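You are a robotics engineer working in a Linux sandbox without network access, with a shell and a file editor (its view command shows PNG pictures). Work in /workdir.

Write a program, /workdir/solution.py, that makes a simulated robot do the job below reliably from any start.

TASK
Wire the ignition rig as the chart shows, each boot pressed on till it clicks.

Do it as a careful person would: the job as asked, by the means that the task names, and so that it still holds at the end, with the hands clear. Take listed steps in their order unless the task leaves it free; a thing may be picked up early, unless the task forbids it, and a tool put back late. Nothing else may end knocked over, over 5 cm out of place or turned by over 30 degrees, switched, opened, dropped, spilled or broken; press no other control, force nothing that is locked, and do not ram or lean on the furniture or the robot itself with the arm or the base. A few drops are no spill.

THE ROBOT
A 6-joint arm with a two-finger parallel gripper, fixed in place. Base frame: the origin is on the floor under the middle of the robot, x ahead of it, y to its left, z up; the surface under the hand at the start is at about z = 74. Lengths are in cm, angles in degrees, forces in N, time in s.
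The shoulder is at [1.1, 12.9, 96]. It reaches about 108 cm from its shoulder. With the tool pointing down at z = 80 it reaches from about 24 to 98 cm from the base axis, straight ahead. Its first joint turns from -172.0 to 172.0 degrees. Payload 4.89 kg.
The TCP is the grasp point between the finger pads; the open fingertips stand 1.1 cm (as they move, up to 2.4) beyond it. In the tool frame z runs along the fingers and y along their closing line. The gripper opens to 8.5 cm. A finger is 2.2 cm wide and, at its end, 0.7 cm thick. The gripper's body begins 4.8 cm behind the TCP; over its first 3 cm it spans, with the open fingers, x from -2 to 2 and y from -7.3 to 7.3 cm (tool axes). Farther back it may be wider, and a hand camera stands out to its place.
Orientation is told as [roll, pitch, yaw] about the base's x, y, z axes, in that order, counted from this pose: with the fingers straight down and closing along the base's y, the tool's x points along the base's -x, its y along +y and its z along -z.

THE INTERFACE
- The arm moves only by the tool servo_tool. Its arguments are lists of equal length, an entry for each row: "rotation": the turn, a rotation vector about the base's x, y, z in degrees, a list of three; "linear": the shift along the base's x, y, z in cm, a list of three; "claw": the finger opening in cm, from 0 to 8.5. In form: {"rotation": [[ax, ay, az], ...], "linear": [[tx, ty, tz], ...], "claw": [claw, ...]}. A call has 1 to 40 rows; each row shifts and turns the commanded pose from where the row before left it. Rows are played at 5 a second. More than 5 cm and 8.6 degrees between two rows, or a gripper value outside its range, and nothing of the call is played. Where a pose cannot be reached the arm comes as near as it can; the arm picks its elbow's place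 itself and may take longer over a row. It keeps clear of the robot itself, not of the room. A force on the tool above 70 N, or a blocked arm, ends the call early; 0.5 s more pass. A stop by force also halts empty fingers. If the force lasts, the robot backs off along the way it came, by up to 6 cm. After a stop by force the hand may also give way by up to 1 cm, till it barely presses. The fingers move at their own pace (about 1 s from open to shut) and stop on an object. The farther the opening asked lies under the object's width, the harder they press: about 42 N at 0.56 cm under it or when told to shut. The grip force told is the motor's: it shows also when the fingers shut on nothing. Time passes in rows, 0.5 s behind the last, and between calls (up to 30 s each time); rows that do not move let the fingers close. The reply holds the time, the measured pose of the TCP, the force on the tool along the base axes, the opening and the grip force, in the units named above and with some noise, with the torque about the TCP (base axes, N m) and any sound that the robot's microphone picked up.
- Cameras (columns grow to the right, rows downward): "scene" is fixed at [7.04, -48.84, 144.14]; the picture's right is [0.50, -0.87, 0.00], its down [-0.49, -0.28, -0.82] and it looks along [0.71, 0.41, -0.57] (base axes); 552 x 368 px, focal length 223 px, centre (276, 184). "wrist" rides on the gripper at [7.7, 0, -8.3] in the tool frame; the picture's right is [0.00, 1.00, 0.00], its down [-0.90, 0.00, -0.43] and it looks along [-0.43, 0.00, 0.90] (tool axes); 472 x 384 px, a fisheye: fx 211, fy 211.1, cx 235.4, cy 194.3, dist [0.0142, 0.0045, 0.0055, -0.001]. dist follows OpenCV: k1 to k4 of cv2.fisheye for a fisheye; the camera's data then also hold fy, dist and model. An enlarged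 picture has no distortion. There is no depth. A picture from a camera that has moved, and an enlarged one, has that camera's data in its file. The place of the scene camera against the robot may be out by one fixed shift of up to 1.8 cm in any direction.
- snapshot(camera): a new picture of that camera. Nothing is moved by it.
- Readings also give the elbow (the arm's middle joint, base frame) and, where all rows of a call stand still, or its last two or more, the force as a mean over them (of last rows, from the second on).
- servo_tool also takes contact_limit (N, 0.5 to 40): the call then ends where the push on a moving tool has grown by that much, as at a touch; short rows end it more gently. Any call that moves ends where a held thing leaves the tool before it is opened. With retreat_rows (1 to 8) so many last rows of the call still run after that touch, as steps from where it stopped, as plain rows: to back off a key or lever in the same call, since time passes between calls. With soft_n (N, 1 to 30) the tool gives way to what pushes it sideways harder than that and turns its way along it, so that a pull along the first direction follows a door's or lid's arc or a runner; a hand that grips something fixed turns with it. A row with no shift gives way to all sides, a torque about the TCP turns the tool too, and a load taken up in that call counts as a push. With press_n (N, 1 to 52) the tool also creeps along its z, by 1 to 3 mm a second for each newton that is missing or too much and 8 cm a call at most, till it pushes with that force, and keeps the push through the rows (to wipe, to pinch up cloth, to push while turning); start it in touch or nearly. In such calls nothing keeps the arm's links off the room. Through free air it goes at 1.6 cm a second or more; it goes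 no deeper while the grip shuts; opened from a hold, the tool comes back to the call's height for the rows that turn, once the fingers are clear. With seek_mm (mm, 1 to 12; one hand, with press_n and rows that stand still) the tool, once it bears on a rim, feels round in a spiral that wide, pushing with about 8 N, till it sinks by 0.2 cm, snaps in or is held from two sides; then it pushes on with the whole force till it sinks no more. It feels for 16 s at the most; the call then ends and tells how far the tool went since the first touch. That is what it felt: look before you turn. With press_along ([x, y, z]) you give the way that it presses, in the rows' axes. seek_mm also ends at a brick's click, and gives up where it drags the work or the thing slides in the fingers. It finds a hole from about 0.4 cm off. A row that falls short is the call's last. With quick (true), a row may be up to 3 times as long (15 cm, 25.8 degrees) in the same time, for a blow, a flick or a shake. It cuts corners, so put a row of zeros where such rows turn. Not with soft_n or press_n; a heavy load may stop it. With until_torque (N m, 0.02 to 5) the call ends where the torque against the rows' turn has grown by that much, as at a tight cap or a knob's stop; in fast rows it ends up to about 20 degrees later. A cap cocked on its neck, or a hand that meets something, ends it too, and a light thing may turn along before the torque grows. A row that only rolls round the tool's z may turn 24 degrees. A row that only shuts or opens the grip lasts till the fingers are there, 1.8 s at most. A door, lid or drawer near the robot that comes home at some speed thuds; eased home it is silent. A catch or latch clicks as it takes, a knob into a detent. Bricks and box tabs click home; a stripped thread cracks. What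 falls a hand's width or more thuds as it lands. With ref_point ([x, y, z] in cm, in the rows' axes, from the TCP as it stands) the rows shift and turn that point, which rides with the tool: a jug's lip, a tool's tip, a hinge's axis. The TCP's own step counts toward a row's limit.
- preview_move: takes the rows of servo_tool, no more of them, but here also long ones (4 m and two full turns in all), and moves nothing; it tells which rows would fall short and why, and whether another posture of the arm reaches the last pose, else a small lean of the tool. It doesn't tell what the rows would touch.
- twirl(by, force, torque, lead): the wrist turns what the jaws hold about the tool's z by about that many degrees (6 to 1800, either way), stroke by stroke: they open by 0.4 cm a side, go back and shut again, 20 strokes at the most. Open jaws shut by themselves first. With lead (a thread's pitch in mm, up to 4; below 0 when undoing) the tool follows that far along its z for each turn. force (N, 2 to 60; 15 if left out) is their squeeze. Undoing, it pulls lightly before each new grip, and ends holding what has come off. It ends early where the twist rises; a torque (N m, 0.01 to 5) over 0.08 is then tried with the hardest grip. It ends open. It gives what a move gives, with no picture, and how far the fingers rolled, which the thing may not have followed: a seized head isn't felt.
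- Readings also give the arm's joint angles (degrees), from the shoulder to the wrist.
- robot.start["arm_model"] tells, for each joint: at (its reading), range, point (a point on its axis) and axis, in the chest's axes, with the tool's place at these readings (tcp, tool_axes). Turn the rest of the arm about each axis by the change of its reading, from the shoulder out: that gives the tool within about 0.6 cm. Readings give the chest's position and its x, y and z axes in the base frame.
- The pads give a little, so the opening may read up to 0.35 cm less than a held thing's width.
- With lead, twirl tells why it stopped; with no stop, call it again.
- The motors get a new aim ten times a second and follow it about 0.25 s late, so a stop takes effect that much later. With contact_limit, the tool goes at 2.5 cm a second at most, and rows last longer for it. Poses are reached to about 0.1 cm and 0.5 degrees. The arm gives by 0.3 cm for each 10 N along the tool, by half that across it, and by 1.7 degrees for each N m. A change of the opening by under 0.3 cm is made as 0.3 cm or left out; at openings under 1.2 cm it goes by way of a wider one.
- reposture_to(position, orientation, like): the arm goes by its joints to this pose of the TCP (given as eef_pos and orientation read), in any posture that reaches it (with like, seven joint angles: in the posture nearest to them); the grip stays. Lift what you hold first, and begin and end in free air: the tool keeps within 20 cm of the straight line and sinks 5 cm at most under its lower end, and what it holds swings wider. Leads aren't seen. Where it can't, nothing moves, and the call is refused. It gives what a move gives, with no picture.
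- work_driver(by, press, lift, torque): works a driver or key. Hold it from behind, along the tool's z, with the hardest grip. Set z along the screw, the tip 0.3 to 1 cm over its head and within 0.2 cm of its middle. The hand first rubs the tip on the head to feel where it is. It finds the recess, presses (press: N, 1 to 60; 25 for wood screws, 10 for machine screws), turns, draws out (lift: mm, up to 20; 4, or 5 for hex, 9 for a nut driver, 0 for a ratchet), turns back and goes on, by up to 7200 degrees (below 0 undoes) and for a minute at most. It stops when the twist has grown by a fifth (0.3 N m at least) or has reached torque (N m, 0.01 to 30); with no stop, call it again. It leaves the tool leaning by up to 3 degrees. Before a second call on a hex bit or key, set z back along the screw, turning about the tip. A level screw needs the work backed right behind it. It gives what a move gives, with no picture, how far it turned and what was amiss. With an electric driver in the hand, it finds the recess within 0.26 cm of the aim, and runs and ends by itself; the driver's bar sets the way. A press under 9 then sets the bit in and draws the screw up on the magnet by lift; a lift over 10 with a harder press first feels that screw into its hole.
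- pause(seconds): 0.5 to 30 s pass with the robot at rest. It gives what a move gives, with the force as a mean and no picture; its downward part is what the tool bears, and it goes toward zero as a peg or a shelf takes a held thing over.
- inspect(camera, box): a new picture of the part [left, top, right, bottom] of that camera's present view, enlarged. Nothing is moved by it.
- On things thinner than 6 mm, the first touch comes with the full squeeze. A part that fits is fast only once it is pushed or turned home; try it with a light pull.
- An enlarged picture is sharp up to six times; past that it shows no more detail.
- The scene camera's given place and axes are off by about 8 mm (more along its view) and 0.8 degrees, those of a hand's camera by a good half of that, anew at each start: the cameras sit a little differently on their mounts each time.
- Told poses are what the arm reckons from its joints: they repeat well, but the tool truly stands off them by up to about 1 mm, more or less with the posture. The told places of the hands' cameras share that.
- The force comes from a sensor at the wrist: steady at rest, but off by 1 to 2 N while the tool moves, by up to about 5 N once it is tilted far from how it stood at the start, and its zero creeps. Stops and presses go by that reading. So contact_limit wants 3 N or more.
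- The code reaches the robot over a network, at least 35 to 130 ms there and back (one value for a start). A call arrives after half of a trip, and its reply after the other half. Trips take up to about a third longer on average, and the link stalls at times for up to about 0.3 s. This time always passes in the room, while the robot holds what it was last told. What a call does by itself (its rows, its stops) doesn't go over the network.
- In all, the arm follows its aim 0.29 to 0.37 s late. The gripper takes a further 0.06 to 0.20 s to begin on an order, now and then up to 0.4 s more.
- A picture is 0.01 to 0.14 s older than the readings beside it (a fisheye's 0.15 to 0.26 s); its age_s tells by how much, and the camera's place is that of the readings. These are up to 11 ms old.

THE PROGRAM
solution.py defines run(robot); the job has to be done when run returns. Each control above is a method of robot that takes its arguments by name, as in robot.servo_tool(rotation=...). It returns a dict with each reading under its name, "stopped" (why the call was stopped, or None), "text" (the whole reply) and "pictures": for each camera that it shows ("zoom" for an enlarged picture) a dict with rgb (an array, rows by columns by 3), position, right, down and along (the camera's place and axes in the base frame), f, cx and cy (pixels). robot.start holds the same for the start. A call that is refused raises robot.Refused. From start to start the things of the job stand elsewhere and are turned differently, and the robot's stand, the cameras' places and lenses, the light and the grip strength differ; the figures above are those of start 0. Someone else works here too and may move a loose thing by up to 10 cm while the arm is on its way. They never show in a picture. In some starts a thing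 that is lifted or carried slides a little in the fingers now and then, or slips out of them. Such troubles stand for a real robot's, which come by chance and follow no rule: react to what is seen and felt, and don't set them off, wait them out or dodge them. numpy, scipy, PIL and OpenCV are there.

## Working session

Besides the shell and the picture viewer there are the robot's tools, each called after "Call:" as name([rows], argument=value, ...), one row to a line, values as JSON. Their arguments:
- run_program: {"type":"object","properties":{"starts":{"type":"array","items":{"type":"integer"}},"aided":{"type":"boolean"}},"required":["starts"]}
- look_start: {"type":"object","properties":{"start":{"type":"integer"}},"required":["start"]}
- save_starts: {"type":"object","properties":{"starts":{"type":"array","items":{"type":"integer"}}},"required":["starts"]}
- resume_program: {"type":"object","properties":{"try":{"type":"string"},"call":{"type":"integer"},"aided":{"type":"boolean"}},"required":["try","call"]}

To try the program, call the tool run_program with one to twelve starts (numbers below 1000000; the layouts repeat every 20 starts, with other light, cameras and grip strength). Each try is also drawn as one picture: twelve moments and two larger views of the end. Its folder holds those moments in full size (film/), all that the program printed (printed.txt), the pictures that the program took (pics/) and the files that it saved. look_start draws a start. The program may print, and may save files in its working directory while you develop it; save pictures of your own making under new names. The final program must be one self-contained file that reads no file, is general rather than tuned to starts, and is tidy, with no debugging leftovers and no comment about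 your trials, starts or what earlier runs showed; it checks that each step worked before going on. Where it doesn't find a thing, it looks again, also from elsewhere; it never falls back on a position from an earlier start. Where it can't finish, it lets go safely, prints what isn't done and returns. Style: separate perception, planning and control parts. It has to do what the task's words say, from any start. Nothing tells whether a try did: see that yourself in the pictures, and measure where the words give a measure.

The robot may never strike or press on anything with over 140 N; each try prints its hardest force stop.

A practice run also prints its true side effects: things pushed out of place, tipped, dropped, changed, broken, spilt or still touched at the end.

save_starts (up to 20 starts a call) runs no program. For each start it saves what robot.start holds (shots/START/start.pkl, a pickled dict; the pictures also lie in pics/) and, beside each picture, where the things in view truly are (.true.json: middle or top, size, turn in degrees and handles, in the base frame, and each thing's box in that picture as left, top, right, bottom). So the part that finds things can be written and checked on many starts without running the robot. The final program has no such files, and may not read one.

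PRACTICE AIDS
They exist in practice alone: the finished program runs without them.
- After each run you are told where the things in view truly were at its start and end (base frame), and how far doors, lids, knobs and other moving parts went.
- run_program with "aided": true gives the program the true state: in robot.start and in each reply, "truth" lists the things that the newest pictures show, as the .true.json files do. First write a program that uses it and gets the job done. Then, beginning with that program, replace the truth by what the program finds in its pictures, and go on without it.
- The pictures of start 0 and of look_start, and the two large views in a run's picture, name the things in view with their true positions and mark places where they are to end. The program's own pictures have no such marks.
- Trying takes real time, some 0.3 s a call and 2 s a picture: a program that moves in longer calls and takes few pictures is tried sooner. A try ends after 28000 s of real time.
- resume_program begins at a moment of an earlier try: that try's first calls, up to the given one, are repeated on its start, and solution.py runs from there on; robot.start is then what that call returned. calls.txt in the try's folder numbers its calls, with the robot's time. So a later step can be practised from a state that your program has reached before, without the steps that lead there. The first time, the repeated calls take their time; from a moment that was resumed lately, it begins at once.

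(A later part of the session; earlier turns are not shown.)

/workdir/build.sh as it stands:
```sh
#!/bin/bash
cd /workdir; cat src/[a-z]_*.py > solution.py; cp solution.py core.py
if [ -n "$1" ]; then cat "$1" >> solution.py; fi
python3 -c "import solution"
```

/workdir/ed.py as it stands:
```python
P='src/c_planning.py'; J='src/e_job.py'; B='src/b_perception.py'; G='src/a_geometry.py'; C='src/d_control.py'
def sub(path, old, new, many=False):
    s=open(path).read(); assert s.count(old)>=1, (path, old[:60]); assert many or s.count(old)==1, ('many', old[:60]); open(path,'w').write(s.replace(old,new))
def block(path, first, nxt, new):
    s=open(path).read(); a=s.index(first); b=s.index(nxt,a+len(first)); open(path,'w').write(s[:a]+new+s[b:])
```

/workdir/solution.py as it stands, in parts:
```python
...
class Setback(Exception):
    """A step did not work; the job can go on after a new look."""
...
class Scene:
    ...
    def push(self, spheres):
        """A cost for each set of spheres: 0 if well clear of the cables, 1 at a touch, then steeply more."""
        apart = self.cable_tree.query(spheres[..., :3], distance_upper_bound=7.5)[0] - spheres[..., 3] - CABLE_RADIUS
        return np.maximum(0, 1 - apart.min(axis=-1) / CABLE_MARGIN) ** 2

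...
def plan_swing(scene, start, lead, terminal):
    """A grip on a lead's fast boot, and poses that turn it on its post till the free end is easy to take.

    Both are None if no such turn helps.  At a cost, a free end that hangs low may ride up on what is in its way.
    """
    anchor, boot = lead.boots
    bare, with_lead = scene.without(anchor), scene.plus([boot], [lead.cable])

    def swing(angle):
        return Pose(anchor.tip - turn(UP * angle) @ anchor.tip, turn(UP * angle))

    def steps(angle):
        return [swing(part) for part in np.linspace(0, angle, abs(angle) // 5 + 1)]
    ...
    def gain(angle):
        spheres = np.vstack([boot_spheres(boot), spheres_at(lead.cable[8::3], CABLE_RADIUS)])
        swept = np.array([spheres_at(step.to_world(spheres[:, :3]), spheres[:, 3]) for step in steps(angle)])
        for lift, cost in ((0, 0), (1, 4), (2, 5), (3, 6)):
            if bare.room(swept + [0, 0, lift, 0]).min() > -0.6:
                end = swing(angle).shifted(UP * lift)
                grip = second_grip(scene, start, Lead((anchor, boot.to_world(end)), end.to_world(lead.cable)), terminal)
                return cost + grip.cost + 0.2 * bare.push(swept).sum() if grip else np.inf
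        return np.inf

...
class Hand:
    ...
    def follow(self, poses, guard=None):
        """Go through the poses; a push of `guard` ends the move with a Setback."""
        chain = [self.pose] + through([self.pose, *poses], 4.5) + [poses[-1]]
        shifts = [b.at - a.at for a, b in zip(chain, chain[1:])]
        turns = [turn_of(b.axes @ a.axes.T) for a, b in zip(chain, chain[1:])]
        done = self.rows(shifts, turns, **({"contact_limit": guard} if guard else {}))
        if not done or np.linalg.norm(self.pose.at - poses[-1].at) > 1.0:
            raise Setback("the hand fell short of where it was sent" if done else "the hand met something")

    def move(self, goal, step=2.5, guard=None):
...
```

```bash
cd /workdir && cat lg.sh; ./lg.sh runs/045_start210 | head -90 | cut -c1-230
```

```text
#!/bin/bash
grep -v -e "pressed" -e "! fit_" -e "it sank and bears.* snap" -e "< calibrate" $1/log.txt | sed -e 's/np.float64//g; s/  */ /g; s/\[ /[/g; s/ \]/]/g; s/boot_in_hand/hand/; s/plan_//' | cut -c1-${2:-200}
[13] inspect seated 7 ['2:29/22', '2:29/22', '2:31/23', '2:30/21']
[13] > fit_second_end plug 3
[22] < find_free_end {<rl [73.62 -3.76 83.21] [-0. -0. -1.] s1.00> <rs [68.24 -6.34 78.51] [0.03 0.03 -1.] s0.96> L30}
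[22] < swing [grip 7.1 op3.2 sl37 P([74.1 -5. 84.5] h110) <rl [-0.24 0. 1.81] [0.6 0. 0.8] s1.00>, [P([74.1 -5. 84.5] h110), P([74.6 -4.6 84.5] h140)]]
[22] > take grip 7.1 op3.2 sl37 P([74.1 -5. 84.5] h110) <rl [-0.24 0. 1.81] [0.6 0. 0.8] s1.00>
[43] < find_free_end {<rl [73.62 -3.76 83.21] [-0. -0. -1.] s1.00> <rs [68.34 -7.84 78.45] [-0.1 0.08 -0.99] s0.96> L30}
[43] < swing [grip 7.2 op3.2 sl37 P([74.4 -4.7 84.5] h130) <rl [-0.24 0. 1.81] [0.6 0. 0.8] s1.00>, [P([74.4 -4.7 84.5] h130), P([74.7 -4.5 84.5] h145)]]
[43] > take grip 7.2 op3.2 sl37 P([74.4 -4.7 84.5] h130) <rl [-0.24 0. 1.81] [0.6 0. 0.8] s1.00>
[66] < find_free_end {<rl [73.62 -3.76 83.21] [-0. -0. -1.] s1.00> <rs [68.41 -8.06 78.52] [-0.16 0.11 -0.98] s1.00> L30}
[66] > recover
[79] inspect seated 7 ['2:29/22', '2:29/22', '2:31/23', '2:30/21']
[79] > fit_second_end plug 3
[88] < find_free_end {<rl [73.62 -3.76 83.21] [-0. -0. -1.] s1.00> <rs [68.42 -8.06 78.5] [-0.16 0.12 -0.98] s0.96> L30}
[88] < swing [grip 7.6 op3.2 sl37 P([74.9 -3.5 84.5] h-170) <rl [-0.24 -0. 1.81] [0.6 -0. 0.8] s1.00>, [P([74.9 -3.5 84.5] h-170), P([74.8 -3.2 84.5] h-155)]]
[88] > take grip 7.6 op3.2 sl37 P([74.9 -3.5 84.5] h-170) <rl [-0.24 -0. 1.81] [0.6 -0. 0.8] s1.00>
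[110] < find_free_end {<rl [73.62 -3.76 83.21] [-0. -0. -1.] s1.00> <rs [68.45 -8.24 78.58] [-0.21 0.09 -0.97] s0.97> L30}
[110] < swing [grip 7.4 op3.2 sl37 P([74.9 -3.5 84.5] h-170) <rl [-0.24 -0. 1.81] [0.6 -0. 0.8] s1.00>, [P([74.9 -3.5 84.5] h-170), P([74.8 -3.2 84.5] h-155)]]
[110] > take grip 7.4 op3.2 sl37 P([74.9 -3.5 84.5] h-170) <rl [-0.24 -0. 1.81] [0.6 -0. 0.8] s1.00>
[133] < find_free_end {<rl [73.62 -3.76 83.21] [-0. -0. -1.] s1.00> <rs [68.53 -8.49 78.7] [-0.29 0.1 -0.95] s0.96> L30}
[133] > recover
[146] inspect seated 7 ['2:29/22', '2:29/22', '2:31/23', '2:30/21']
[146] > fit_second_end plug 3
[155] < find_free_end {<rl [73.62 -3.76 83.21] [-0. -0. -1.] s1.00> <rs [68.53 -8.5 78.73] [-0.29 0.1 -0.95] s0.97> L30}
[155] < swing [None, None]
[155] > take grip 3.6 op3.4 sl37 P([67.5 -8.7 80.5] h0) <rs [-0.34 0. 2.] [0.6 0. 0.8] s0.97>
[166] < hand <rs [-0.19 0. 1.95] [0.59 0. 0.8] s0.72>
[166] < second_end way 2.5 top 13 to P([64. -7.1 87.4] h90)
[169] < hand <rs [-0.17 0. 1.94] [0.61 0. 0.79] s0.63>
[172] < press True
[188] inspect seated 8 ['2:29/22', '2:29/22', '2:31/23', '2:29/23']
[188] > fit_first_end plug 4
[203] < find_leads [{<rs [52.22 22.82 74.89] [-0.26 -0.96 -0.03] s0.85> <rl [60.11 22.76 74.83] [0.04 -1. 0.03] s0.77> L30}]
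[203] > take grip 1.0 op3.2 sl36 P([60.1 24.1 76.4] h92) <rl [-0.52 0. 1.99] [0.59 0. 0.81] s0.77>
[212] < hand <rl [-0.42 0. 1.86] [0.58 0. 0.81] s0.58>
[215] < first_end way 1.7 top 33 to P([73.6 -12.8 88.5] h90)
[219] < hand <rl [-0.43 0. 2.03] [0.61 0. 0.79] s0.61>
[225] < press True
[227] > fit_second_end plug 4
[238] < find_free_end {<rl [73.62 -11.36 83.21] [-0. -0. -1.] s1.00> <rs [70. -12.41 80.2] [0.18 0.13 -0.98] s0.84> L30}
[238] > take grip 0.7 op3.4 sl37 P([69.1 -13.7 81.3] h59) <rs [-0.18 0. 1.88] [0.6 0. 0.8] s0.84>
[249] < hand <rs [-0.09 0. 1.91] [0.6 0. 0.8] s0.69>
[249] < second_end way 0.6 top 13 to P([58.1 -6.1 87.5] h15)
[252] < hand <rs [-0.04 0. 1.87] [0.66 0. 0.75] s0.77>
[257] < press True
[273] inspect seated 10 ['2:29/22', '2:29/22', '2:31/23', '2:30/23', '2:30/22']
```

View /workdir/runs/045_start210/film.png

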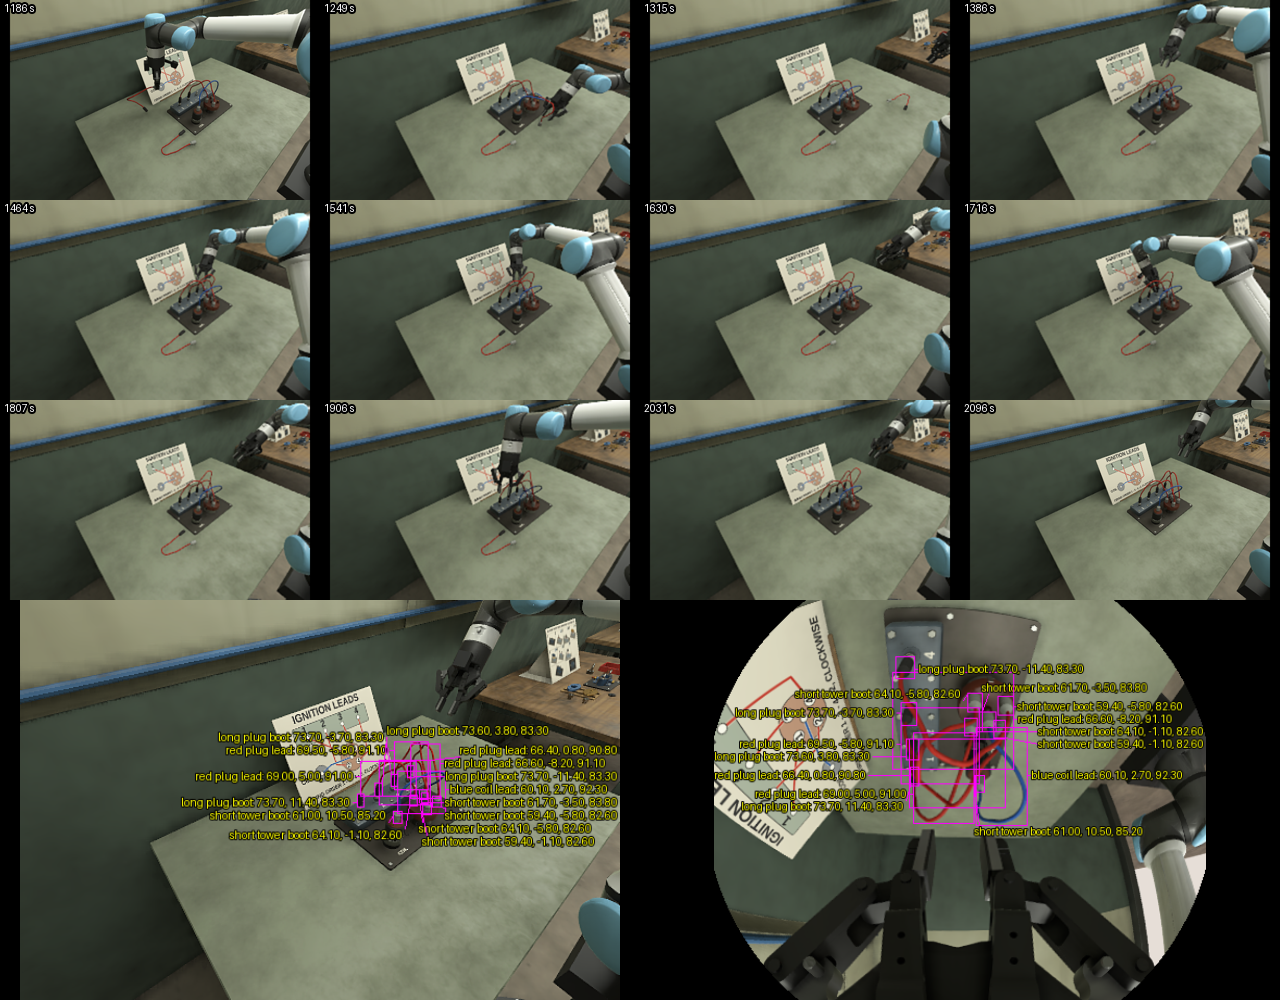

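```bash
cd /workdir && cat > e_v6d.py <<'EOF'
from ed import *
sub(P, '''        for lift, cost in ((0, 0), (1, 4), (2, 5), (3, 6)):
''', '''        for lift in range(4):
''')
sub(P, '''                return cost + grip.cost + 0.2 * bare.push(swept).sum() if grip else np.inf
''', '''                drag = lift and 2 + lift + 120 / abs(angle)
                return grip.cost + drag + 0.2 * bare.push(swept).sum() if grip else np.inf
''')
sub(P, '''    Both are None if no such turn helps.  At a cost, a free end that hangs low may ride up on what is in its way.
''', '''    Both are None if no such turn helps.  At a cost, a free end that hangs low is dragged along or over what is in
    its way; that wants a wide turn, since the cable takes up much of it.
''')
EOF
PYTHONPATH=. python3 e_v6d.py && ./build.sh && awk 'length>120' solution.py; timeout 500 python3 t210.py && ./build.sh dev_tmp.py
```

```text
['<rl [73.6 -3.8 83.2] [-0. -0. -1.] s1.00>', '<rs [68.2 -6.1 78.5] [ 0.03  0.02 -1.  ] s0.95>']
10 None 5.9
13 (np.float64(10.1), 100, 145) 5.9
16 (np.float64(10.1), 100, 145) 6.1
```

Call:
resume_program(try="043_start210", call=524)

```text
start 210: the program ran to its end; ended at 2210 s after 288 calls; force stops 0; side effects: none; picture: runs/046_start210/film.png
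truly, at the start (base frame, cm): blue coil lead middle [50.7, 19.5, 74.5]; short tower boot middle [44.4, 13.8, 74.9], turned 85.0 degrees; short tower boot middle [47.8, 11.1, 74.9], turned 20.0 degrees; red plug lead middle [57.8, 31.4, 74.4]; short tower boot middle [55.7, 22.3, 74.9], turned 2.0 degrees; long plug boot middle [60.1, 22.8, 74.8], turned -89.0 degrees; red plug lead middle [83.5, 32.7, 74.4]; short tower boot middle [76.5, 26.4, 74.9], turned -119.0 degrees; long plug boot middle [80.4, 24.3, 74.8], turned -125.0 degrees; red plug lead middle [49.4, -20.8, 74.4]; short tower boot middle [49.1, -11.6, 74.9], turned -97.0 degrees; long plug boot middle [53.3, -12.9, 74.8], turned -50.0 degrees; red plug lead middle [80.3, -31.3, 74.4]; short tower boot middle [77.7, -22.4, 74.9], turned -83.0 degrees; long plug boot middle [82.2, -22.7, 74.8], turned -36.0 degrees
truly, at the end (base frame, cm): blue coil lead middle [60.1, 2.7, 92.3]; short tower boot middle [61.7, -3.5, 83.8], turned -8.0 degrees; short tower boot middle [61.0, 10.5, 85.2], turned -120.0 degrees; red plug lead middle [66.5, -8.3, 91.1]; short tower boot middle [59.4, -5.8, 82.6], turned -117.0 degrees; long plug boot middle [73.7, -11.4, 83.3], turned -106.0 degrees; red plug lead middle [69.7, -5.8, 90.8]; short tower boot middle [64.1, -5.8, 82.6], turned 101.0 degrees; long plug boot middle [73.8, -3.7, 83.3], turned 14.0 degrees; red plug lead middle [69.0, 5.0, 91.0]; short tower boot middle [64.1, -1.1, 82.6], turned 9.0 degrees; long plug boot middle [73.7, 11.4, 83.3], turned -104.0 degrees; red plug lead middle [66.4, 0.8, 90.8]; short tower boot middle [59.4, -1.1, 82.6], turned -32.0 degrees; long plug boot middle [73.6, 3.8, 83.3], turned 89.0 degrees
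Trying again: the free end of the red lead from the plug 3 to the rear right tower cannot be got at.
Trying again: the free end of the red lead from the plug 3 to the rear right tower cannot be got at.
Trying again: the hand met something.
[]
calls 288 cpu 410
```

```bash
cd /workdir && ./lg.sh runs/046_start210 | head -50 | cut -c1-230
```

```text
[13] inspect seated 7 ['2:29/22', '2:29/22', '2:31/23', '2:30/21']
[13] > fit_second_end plug 3
[22] < find_free_end {<rl [73.62 -3.76 83.21] [-0. -0. -1.] s1.00> <rs [68.24 -6.35 78.51] [0.04 0.03 -1.] s0.96> L30}
[22] < swing [None, None]
[22] > recover
[35] inspect seated 7 ['2:29/22', '2:29/22', '2:31/23', '2:30/21']
[35] > fit_second_end plug 3
[44] < find_free_end {<rl [73.62 -3.76 83.21] [-0. -0. -1.] s1.00> <rs [68.23 -6.35 78.52] [0.03 0.03 -1.] s0.86> L30}
[44] < swing [grip 10.2 op3.2 sl37 P([74.1 -5. 84.5] h110) <rl [-0.24 0. 1.81] [0.6 0. 0.8] s1.00>, [P([74.1 -5. 84.5] h110), P([74.6 -4.6 84.5] h140)]]
[44] > take grip 10.2 op3.2 sl37 P([74.1 -5. 84.5] h110) <rl [-0.24 0. 1.81] [0.6 0. 0.8] s1.00>
[67] < find_free_end {<rl [73.62 -3.76 83.21] [-0. -0. -1.] s1.00> <rs [68.36 -7.86 78.39] [-0.1 0.1 -0.99] s0.99> L30}
[67] < swing [grip 11.2 op3.2 sl37 P([74.1 -5. 84.5] h110) <rl [-0.24 0. 1.81] [0.6 0. 0.8] s1.00>, [P([74.1 -5. 84.5] h110), P([74.6 -4.6 84.5] h140)]]
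[67] > take grip 11.2 op3.2 sl37 P([74.1 -5. 84.5] h110) <rl [-0.24 0. 1.81] [0.6 0. 0.8] s1.00>
[88] < find_free_end {<rl [73.62 -3.76 83.21] [-0. -0. -1.] s1.00> <rs [68.47 -8.37 78.59] [-0.25 0.14 -0.96] s0.97> L30}
[88] > recover
[101] inspect seated 7 ['2:29/22', '2:29/22', '2:31/23', '2:30/21']
[101] > fit_second_end plug 3
[110] < find_free_end {<rl [73.62 -3.76 83.21] [-0. -0. -1.] s1.00> <rs [68.46 -8.37 78.59] [-0.25 0.14 -0.96] s0.97> L30}
[110] < swing [grip 11.6 op3.2 sl30 P([74.7 -3.8 84.6] h-180) <rl [-0.29 0. 1.72] [0.5 0. 0.87] s1.00>, [P([74.7 -3.8 84.6] h-180), P([74.6 -3.2 84.6] h-150)]]
[110] > take grip 11.6 op3.2 sl30 P([74.7 -3.8 84.6] h-180) <rl [-0.29 0. 1.72] [0.5 0. 0.87] s1.00>
[133] < find_free_end {<rl [73.62 -3.76 83.21] [-0. -0. -1.] s1.00> <rs [68.9 -8.95 79.27] [-0.4 0.07 -0.91] s0.99> L30}
[133] > take grip 2.8 op3.4 sl44 P([68.1 -9.1 81.] h0) <rs [-0.11 0. 1.92] [0.69 -0. 0.72] s0.99>
[144] < hand <rs [-0.05 0. 1.78] [0.68 0. 0.73] s0.70>
[144] < second_end way 2.8 top 13 to P([64.3 -7. 87.2] h105)
[147] < hand <rs [-0.21 0. 1.93] [0.67 0. 0.74] s0.66>
[152] < press True
[168] inspect seated 8 ['2:29/22', '2:29/22', '2:31/23', '2:30/23']
[168] > fit_first_end plug 4
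[183] < find_leads [{<rs [52.22 22.86 74.86] [-0.26 -0.96 -0.03] s0.92> <rl [60.1 22.78 74.82] [0.04 -1. 0.02] s0.77> L30}]
[183] > take grip 1.0 op3.2 sl36 P([60. 24.1 76.4] h92) <rl [-0.52 0. 1.99] [0.59 0. 0.81] s0.77>
[194] < hand <rl [-0.43 0. 1.92] [0.59 0. 0.81] s0.58>
[197] < first_end way 1.7 top 33 to P([73.6 -12.8 88.5] h90)
[198] reply servo_tool stopped in row 5: the held thing left the tool; the commanded pose is now the measured one thud, thud, thud [-1.9, 1.5, 2.3]
[198] > recover
[212] inspect seated 8 ['2:29/22', '2:29/22', '2:31/23', '2:29/23']
[212] > fit_first_end plug 4
[221] < find_leads [{<rl [64.55 16.67 76.92] [0.4 0.45 -0.8] s0.87> <rs [67.11 15.4 76.66] [0.25 0.26 -0.93] s0.81> L30}]
[221] > take grip 3.3 op2.5 sl37 P([63.5 17.4 78.4] h-77) <rl [-0.4 -0. 1.93] [0.6 -0. 0.8] s0.87>
[230] < hand <rl [-0.36 0. 1.86] [0.61 0. 0.79] s0.63>
[233] < first_end way 1.8 top 33 to P([73.6 -12.8 88.5] h90)
[237] < hand <rl [-0.39 0. 1.98] [0.61 0. 0.79] s0.57>
[242] < press True
[244] > fit_second_end plug 4
[255] < find_free_end {<rl [73.62 -11.36 83.21] [-0. -0. -1.] s1.00> <rs [70.11 -11. 80.35] [0.19 0.05 -0.98] s0.82> L30}
[255] > take grip 0.6 op3.4 sl37 P([68.8 -11.7 81.5] h29) <rs [-0.18 0. 1.88] [0.6 -0. 0.8] s0.82>
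[264] < hand <rs [-0.07 0. 1.89] [0.59 0. 0.8] s0.73>
[264] < second_end way 0.5 top 13 to P([58.1 -6.1 87.4] h15)
[267] < hand <rs [-0.07 0. 1.9] [0.61 0. 0.79] s0.72>
[272] < press True
[288] inspect seated 10 ['2:29/22', '2:29/22', '2:31/23', '2:30/23', '2:30/22']
```

```bash
cd /workdir && cat > e_v6e.py <<'EOF'
from ed import *
sub(P, "drag = lift and 2 + lift + 120 / abs(angle)", "drag = lift and 1 + lift + 120 / abs(angle)")
sub(C, '''        if not done or np.linalg.norm(self.pose.at - poses[-1].at) > 1.0:
            raise Setback("the hand fell short of where it was sent" if done else "the hand met something")
''', '''        if not done:
            raise Setback("the hand met something, or lost what it held")
        if np.linalg.norm(self.pose.at - poses[-1].at) > 1.0:
            raise Setback("the hand fell short of where it was sent")
''')
EOF
PYTHONPATH=. python3 e_v6e.py && ./build.sh && awk 'length>120' solution.py; cp solution.py final_v6.py; python3 -m pyflakes solution.py 2>&1 | head; diff final_v5.py solution.py | head -150
```

```text
python3.13: No module named pyflakes
1101a1102,1107
> def dangling(boot):
>     """Spheres round a lead that hangs from a level boot."""
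>     sag = np.array([(4, 1), (8, 2), (11.5, 4.5), (14, 8), (14, 12), (12, 16), (9.5, 19), (7, 21)])
>     return spheres_at(boot.tip - sag @ [unit(boot.axis * [1, 1, 0]), UP], 3.0)
> 
> 
1245a1252,1270
> def circling_way(scene, start, goal, held):
>     """The way with a dangling lead between two poses high above the table: on an arc round the front of the rig."""
>     middle = scene.rig.frame.to_world([4.5, 4, 0])
>     ends = (np.array([start.at, goal.at]) - middle) * [1, 1, 0]
>     near, far = np.linalg.norm(ends, axis=1)
>     ways = []
>     for wide, long_way in product((0, 26, 32), (False, True)):
>         line = [start] + between(start, goal, long_way, 2.0)
>         share = np.linspace(0, 1, len(line))
>         bulge = np.minimum(near + 60 * share, far + 60 * (1 - share)).clip(0, wide)
>         radii = np.maximum(near + share * (far - near), bulge)
>         poses = [Pose(middle + radius * bearing(angle) + UP * (pose.at[2] - middle[2]), pose.axes)
>                  for pose, radius, angle in zip(line, radii, np.linspace(*bearing_of(ends) % 360, len(line)))]
>         lead = np.array([dangling(held.to_world(pose)) for pose in poses])
>         snags = scene.push(lead) + np.maximum(0, -scene.room(lead).min(axis=1))
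>         ways.append(Way(poses[1:], 0.3 * (scene.toll(poses, 3.0) + snags.sum())))
>     return cheapest(ways)
> 
> 
1467,1472c1492,1497
<     def total(option):
<         cost, place = option
<         crosses = rig.distance(np.linspace(start.at, place.at, 20) * [1, 1, 0] + UP * (rig.table + 5)).min() < 1
<         return cost + 0.05 * np.linalg.norm(place.at - start.at) + 2 * crosses
< 
<     for _, place in sorted(laying_places(scene, held, aside, taken), key=total):
---
>     places = sorted(((cost + 0.05 * np.linalg.norm(place.at - start.at), place)
>                      for cost, place in laying_places(scene, held, aside, taken)), key=lambda option: option[0])
>     best, sweep = Way([], np.inf), None
>     for rank, (cost, place) in enumerate(places):
>         if cost + 0.02 * rank > best.cost:
>             break
1475,1478c1500,1506
<         way = scene.rate(steps, 3.0)[0].min() > 0.3 and route(scene, start, steps[0], TRAVEL_HEIGHT, 3.0)
<         if way:
<             return way.poses, through(steps, 1.0)
<     raise Setback("there is no room to lay a lead down")
---
>         down = scene.rate(steps, 3.0)[0].min() > 0.3 and cheapest(climbs(scene, steps[0], TRAVEL_HEIGHT, 3.0))
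>         over = down and circling_way(scene, start, down.poses[-1], held)
>         if over and cost + over.cost < best.cost:
>             best, sweep = Way(over.poses + down.poses[-2::-1], cost + over.cost), through(steps, 1.0)
>     if not sweep:
>         raise Setback("there is no room to lay a lead down")
>     return best.poses, sweep
1530c1558,1559
<     Both are None if no such turn helps.
---
>     Both are None if no such turn helps.  At a cost, a free end that hangs low is dragged along or over what is in
>     its way; that wants a wide turn, since the cable takes up much of it.
1545,1547c1574,1580
<         swung = Lead((anchor, boot.to_world(swing(angle))), swing(angle).to_world(lead.cable))
<         grip = bare.room(swept).min() > -0.6 and second_grip(scene, start, swung, terminal)
<         return grip.cost + 0.2 * bare.push(swept).sum() if grip else np.inf
---
>         for lift in range(4):
>             if bare.room(swept + [0, 0, lift, 0]).min() > -0.6:
>                 end = swing(angle).shifted(UP * lift)
>                 grip = second_grip(scene, start, Lead((anchor, boot.to_world(end)), end.to_world(lead.cable)), terminal)
>                 drag = lift and 1 + lift + 120 / abs(angle)
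>                 return grip.cost + drag + 0.2 * bare.push(swept).sum() if grip else np.inf
>         return np.inf
1726,1727c1759,1762
<         if not done or np.linalg.norm(self.pose.at - poses[-1].at) > 1.0:
<             raise Setback("the hand fell short of where it was sent" if done else "the hand met something")
---
>         if not done:
>             raise Setback("the hand met something, or lost what it held")
>         if np.linalg.norm(self.pose.at - poses[-1].at) > 1.0:
>             raise Setback("the hand fell short of where it was sent")
2077a2113
>         self.check_grip(grip.width)
2135a2172
>         self.check_grip(2 * held.shape.radius)
```

Call:
run_program(starts=[310,307,302,319,306,317])

```text
start 310: the program ran to its end; ended at 1269 s after 490 calls; force stops 0; side effects: none; picture: runs/047_start310/film.png
truly, at the start (base frame, cm): blue coil lead middle [50.7, 19.5, 74.5]; short tower boot middle [44.4, 13.8, 74.9], turned 85.0 degrees; short tower boot middle [47.8, 11.1, 74.9], turned 20.0 degrees; red plug lead middle [57.8, 31.4, 74.4]; short tower boot middle [55.7, 22.3, 74.9], turned 2.0 degrees; long plug boot middle [60.1, 22.8, 74.8], turned -89.0 degrees; red plug lead middle [83.5, 32.7, 74.4]; short tower boot middle [76.5, 26.4, 74.9], turned -119.0 degrees; long plug boot middle [80.4, 24.3, 74.8], turned -125.0 degrees; red plug lead middle [49.4, -20.8, 74.4]; short tower boot middle [49.1, -11.6, 74.9], turned -97.0 degrees; long plug boot middle [53.3, -12.9, 74.8], turned -50.0 degrees; red plug lead middle [80.3, -31.3, 74.4]; short tower boot middle [77.7, -22.4, 74.9], turned -83.0 degrees; long plug boot middle [82.2, -22.7, 74.8], turned -36.0 degrees
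truly, at the end (base frame, cm): blue coil lead middle [62.8, 3.1, 92.5]; short tower boot middle [61.0, 10.5, 85.2], turned 119.0 degrees; short tower boot middle [61.7, -3.5, 83.8], turned 176.0 degrees; red plug lead middle [68.7, -4.8, 91.6]; short tower boot middle [64.1, -5.8, 82.6], turned -71.0 degrees; long plug boot middle [73.7, -3.9, 83.3], turned -76.0 degrees; red plug lead middle [66.6, -8.0, 91.1]; short tower boot middle [59.4, -5.8, 82.6], turned -115.0 degrees; long plug boot middle [73.7, -11.4, 83.3], turned -91.0 degrees; red plug lead middle [68.9, 5.0, 91.0]; short tower boot middle [64.1, -1.1, 82.6], turned 8.0 degrees; long plug boot middle [73.7, 11.4, 83.3], turned -105.0 degrees; red plug lead middle [66.4, 1.0, 90.8]; short tower boot middle [59.4, -1.1, 82.6], turned -29.0 degrees; long plug boot middle [73.7, 3.8, 83.3], turned 90.0 degrees

start 307: the program ran to its end; ended at 1253 s after 473 calls; force stops 0; side effects: none; picture: runs/047_start307/film.png
truly, at the start (base frame, cm): blue coil lead middle [55.9, 24.1, 74.4]; short tower boot middle [56.1, 15.0, 74.9], turned -65.0 degrees; short tower boot middle [60.3, 16.2, 74.9], turned -94.0 degrees; red plug lead middle [68.2, 19.1, 74.4]; short tower boot middle [65.7, 10.1, 74.9], turned -86.0 degrees; long plug boot middle [70.1, 10.4, 74.8], turned -92.0 degrees; red plug lead middle [87.3, 16.4, 74.4]; short tower boot middle [80.9, 9.7, 74.9], turned -115.0 degrees; long plug boot middle [84.9, 7.8, 74.8], turned -121.0 degrees; red plug lead middle [54.9, -41.9, 74.4]; short tower boot middle [55.3, -32.6, 74.9], turned -101.0 degrees; long plug boot middle [59.4, -34.2, 74.8], turned -54.0 degrees; red plug lead middle [68.8, -40.8, 74.4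]; short tower boot middle [71.0, -31.8, 74.9], turned -112.0 degrees; long plug boot middle [74.7, -34.2, 74.8], turned -66.0 degrees
truly, at the end (base frame, cm): blue coil lead middle [62.3, -7.0, 92.7]; short tower boot middle [61.0, 0.5, 85.2], turned 120.0 degrees; short tower boot middle [61.7, -13.5, 83.8], turned -170.0 degrees; red plug lead middle [66.6, -18.0, 91.1]; short tower boot middle [59.4, -15.8, 82.6], turned -112.0 degrees; long plug boot middle [73.7, -21.4, 83.3], turned -88.0 degrees; red plug lead middle [68.6, -14.7, 91.6]; short tower boot middle [64.0, -15.8, 82.6], turned -58.0 degrees; long plug boot middle [73.7, -13.8, 83.3], turned -75.0 degrees; red plug lead middle [66.5, -9.1, 90.8]; short tower boot middle [59.4, -11.2, 82.6], turned -36.0 degrees; long plug boot middle [73.7, -6.3, 83.3], turned 89.0 degrees; red plug lead middle [69.0, -5.1, 91.0]; short tower boot middle [64.1, -11.1, 82.6], turned 10.0 degrees; long plug boot middle [73.7, 1.4, 83.3], turned -105.0 degrees

start 302: the program ran to its end; ended at 1172 s after 476 calls; force stops 0; side effects: none; picture: runs/047_start302/film.png
truly, at the start (base frame, cm): blue coil lead middle [56.3, 23.2, 74.4]; short tower boot middle [50.5, 16.2, 74.9], turned -105.0 degrees; short tower boot middle [54.5, 14.3, 74.9], turned -135.0 degrees; red plug lead middle [72.8, 37.1, 74.8]; short tower boot middle [68.5, 29.4, 75.1], turned 175.0 degrees; long plug boot middle [72.4, 28.8, 74.8], turned -177.0 degrees; red plug lead middle [79.9, 30.8, 74.4]; short tower boot middle [80.0, 21.6, 74.9], turned -84.0 degrees; long plug boot middle [83.7, 22.7, 74.8], turned -81.0 degrees; red plug lead middle [54.1, -23.3, 74.4]; short tower boot middle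 [53.2, -14.1, 74.9], turned -93.0 degrees; long plug boot middle [57.5, -15.1, 74.8], turned -47.0 degrees; red plug lead middle [78.7, -29.8, 74.4]; short tower boot middle [73.1, -22.4, 74.9], turned -62.0 degrees; long plug boot middle [77.3, -21.0, 74.8], turned -15.0 degrees
truly, at the end (base frame, cm): blue coil lead middle [67.2, 3.0, 92.8]; short tower boot middle [66.0, 10.5, 85.2], turned 121.0 degrees; short tower boot middle [66.7, -3.5, 83.8], turned -172.0 degrees; red plug lead middle [71.1, 0.8, 90.8]; short tower boot middle [64.3, -1.2, 82.6], turned -4.0 degrees; long plug boot middle [78.7, 3.7, 83.3], turned 95.0 degrees; red plug lead middle [73.7, -4.7, 91.6]; short tower boot middle [69.1, -5.9, 82.6], turned -75.0 degrees; long plug boot middle [78.7, -3.9, 83.3], turned -74.0 degrees; red plug lead middle [73.7, 5.1, 91.0]; short tower boot middle [69.1, -1.1, 82.6], turned 10.0 degrees; long plug boot middle [78.7, 11.4, 83.3], turned -104.0 degrees; red plug lead middle [71.4, -8.4, 90.8]; short tower boot middle [64.4, -5.8, 82.6], turned -63.0 degrees; long plug boot middle [78.6, -11.4, 83.3], turned 14.0 degrees

start 319: the program ran to its end; ended at 1182 s after 446 calls; force stops 0; side effects: none; picture: runs/047_start319/film.png
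truly, at the start (base frame, cm): blue coil lead middle [45.3, 24.8, 74.4]; short tower boot middle [42.3, 16.2, 74.9], turned -85.0 degrees; short tower boot middle [46.7, 15.8, 74.9], turned -114.0 degrees; red plug lead middle [64.2, 29.5, 74.4]; short tower boot middle [64.1, 20.2, 74.9], turned -72.0 degrees; long plug boot middle [68.3, 21.6, 74.8], turned -78.0 degrees; red plug lead middle [74.9, 27.9, 74.4]; short tower boot middle [74.9, 18.6, 74.9], turned -71.0 degrees; long plug boot middle [79.1, 20.1, 74.8], turned -77.0 degrees; red plug lead middle [54.4, -25.4, 74.7]; short tower boot middle [47.6, -19.1, 74.9], turned -159.0 degrees; long plug boot middle [51.6, -17.0, 74.8], turned -82.0 degrees; red plug lead middle [68.7, -39.9, 74.4]; short tower boot middle [70.5, -30.8, 74.9], turned -110.0 degrees; long plug boot middle [74.3, -33.0, 74.8], turned -63.0 degrees
truly, at the end (base frame, cm): blue coil lead middle [61.9, -2.0, 92.6]; short tower boot middle [61.7, -8.5, 83.8], turned -11.0 degrees; short tower boot middle [61.0, 5.5, 85.2], turned -121.0 degrees; red plug lead middle [68.5, -9.6, 91.6]; short tower boot middle [64.1, -10.8, 82.6], turned -61.0 degrees; long plug boot middle [73.7, -8.8, 83.3], turned -75.0 degrees; red plug lead middle [66.7, -13.0, 91.1]; short tower boot middle [59.4, -10.8, 82.6], turned -131.0 degrees; long plug boot middle [73.7, -16.5, 83.3], turned -90.0 degrees; red plug lead middle [66.4, -4.3, 90.7]; short tower boot middle [59.4, -6.1, 82.6], turned -22.0 degrees; long plug boot middle [73.7, -1.3, 83.3], turned 90.0 degrees; red plug lead middle [69.0, 0.0, 91.0]; short tower boot middle [64.1, -6.1, 82.6], turned 10.0 degrees; long plug boot middle [73.7, 6.4, 83.3], turned -104.0 degrees

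start 306: the program ran to its end; ended at 1305 s after 523 calls; force stops 0; side effects: none; picture: runs/047_start306/film.png
truly, at the start (base frame, cm): blue coil lead middle [61.3, 18.8, 74.4]; short tower boot middle [58.3, 10.1, 74.9], turned -85.0 degrees; short tower boot middle [62.7, 9.8, 74.9], turned -114.0 degrees; red plug lead middle [76.6, 28.2, 74.4]; short tower boot middle [72.6, 19.8, 74.9], turned -97.0 degrees; long plug boot middle [77.0, 19.3, 74.8], turned -103.0 degrees; red plug lead middle [93.1, 22.1, 74.4]; short tower boot middle [90.4, 13.2, 74.9], turned -88.0 degrees; long plug boot middle [94.8, 13.4, 74.8], turned -94.0 degrees; red plug lead middle [73.4, -40.5, 74.4]; short tower boot middle [69.9, -31.9, 74.9], turned -76.0 degrees; long plug boot middle [74.3, -31.7, 74.8], turned -30.0 degrees; red plug lead middle [88.4, -23.3, 74.7]; short tower boot middle [90.3, -14.2, 74.9], turned -120.0 degrees; long plug boot middle [94.1, -16.6, 74.8], turned -66.0 degrees
truly, at the end (base frame, cm): blue coil lead middle [72.3, -2.0, 92.8]; short tower boot middle [71.0, 5.5, 85.2], turned 119.0 degrees; short tower boot middle [71.7, -8.5, 83.8], turned -172.0 degrees; red plug lead middle [78.5, 0.3, 91.0]; short tower boot middle [74.1, -6.1, 82.6], turned -91.0 degrees; long plug boot middle [83.7, 6.3, 83.3], turned -74.0 degrees; red plug lead middle [78.7, -9.8, 91.6]; short tower boot middle [74.1, -10.8, 82.6], turned -80.0 degrees; long plug boot middle [83.7, -8.9, 83.3], turned -89.0 degrees; red plug lead middle [76.0, -3.5, 90.8]; short tower boot middle [69.4, -6.2, 82.6], turned -32.0 degrees; long plug boot middle [83.6, -1.3, 83.3], turned 75.0 degrees; red plug lead middle [76.5, -13.1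, 90.8]; short tower boot middle [69.4, -10.8, 82.6], turned -36.0 degrees; long plug boot middle [83.7, -16.4, 83.3], turned 19.0 degrees

start 317: the program ran to its end; ended at 1141 s after 441 calls; force stops 0; side effects: none; picture: runs/047_start317/film.png
truly, at the start (base frame, cm): blue coil lead middle [35.6, 20.9, 74.4]; short tower boot middle [35.4, 11.8, 74.9], turned -67.0 degrees; short tower boot middle [39.7, 12.8, 74.9], turned -97.0 degrees; red plug lead middle [57.8, 27.6, 74.4]; short tower boot middle [58.0, 18.3, 74.9], turned -70.0 degrees; long plug boot middle [62.1, 19.9, 74.8], turned -75.0 degrees; red plug lead middle [72.1, 28.8, 74.4]; short tower boot middle [67.6, 20.6, 74.9], turned -100.0 degrees; long plug boot middle [71.9, 19.9, 74.8], turned -106.0 degrees; red plug lead middle [42.0, -34.6, 74.4]; short tower boot middle [46.3, -26.4, 74.9], turned -126.0 degrees; long plug boot middle [49.3, -29.6, 74.8], turned -79.0 degrees; red plug lead middle [65.9, -35.5, 74.4]; short tower boot middle [64.9, -26.3, 74.9], turned -92.0 degrees; long plug boot middle [69.2, -27.2, 74.8], turned -46.0 degrees
truly, at the end (base frame, cm): blue coil lead middle [57.6, -2.2, 92.6]; short tower boot middle [56.0, 5.5, 85.2], turned 61.0 degrees; short tower boot middle [56.7, -8.5, 83.8], turned -171.0 degrees; red plug lead middle [61.6, -2.2, 90.9]; short tower boot middle [54.4, -6.1, 82.6], turned -28.0 degrees; long plug boot middle [68.7, -1.2, 83.3], turned -88.0 degrees; red plug lead middle [61.6, -12.9, 91.1]; short tower boot middle [54.4, -10.8, 82.6], turned -122.0 degrees; long plug boot middle [68.7, -16.4, 83.3], turned -88.0 degrees; red plug lead middle [62.6, 0.1, 90.8]; short tower boot middle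 [59.1, -6.1, 82.6], turned 7.0 degrees; long plug boot middle [68.6, 6.4, 83.3], turned -108.0 degrees; red plug lead middle [64.3, -12.1, 89.5]; short tower boot middle [59.1, -10.9, 82.7], turned -71.0 degrees; long plug boot middle [68.7, -8.8, 83.3], turned 61.0 degrees
```

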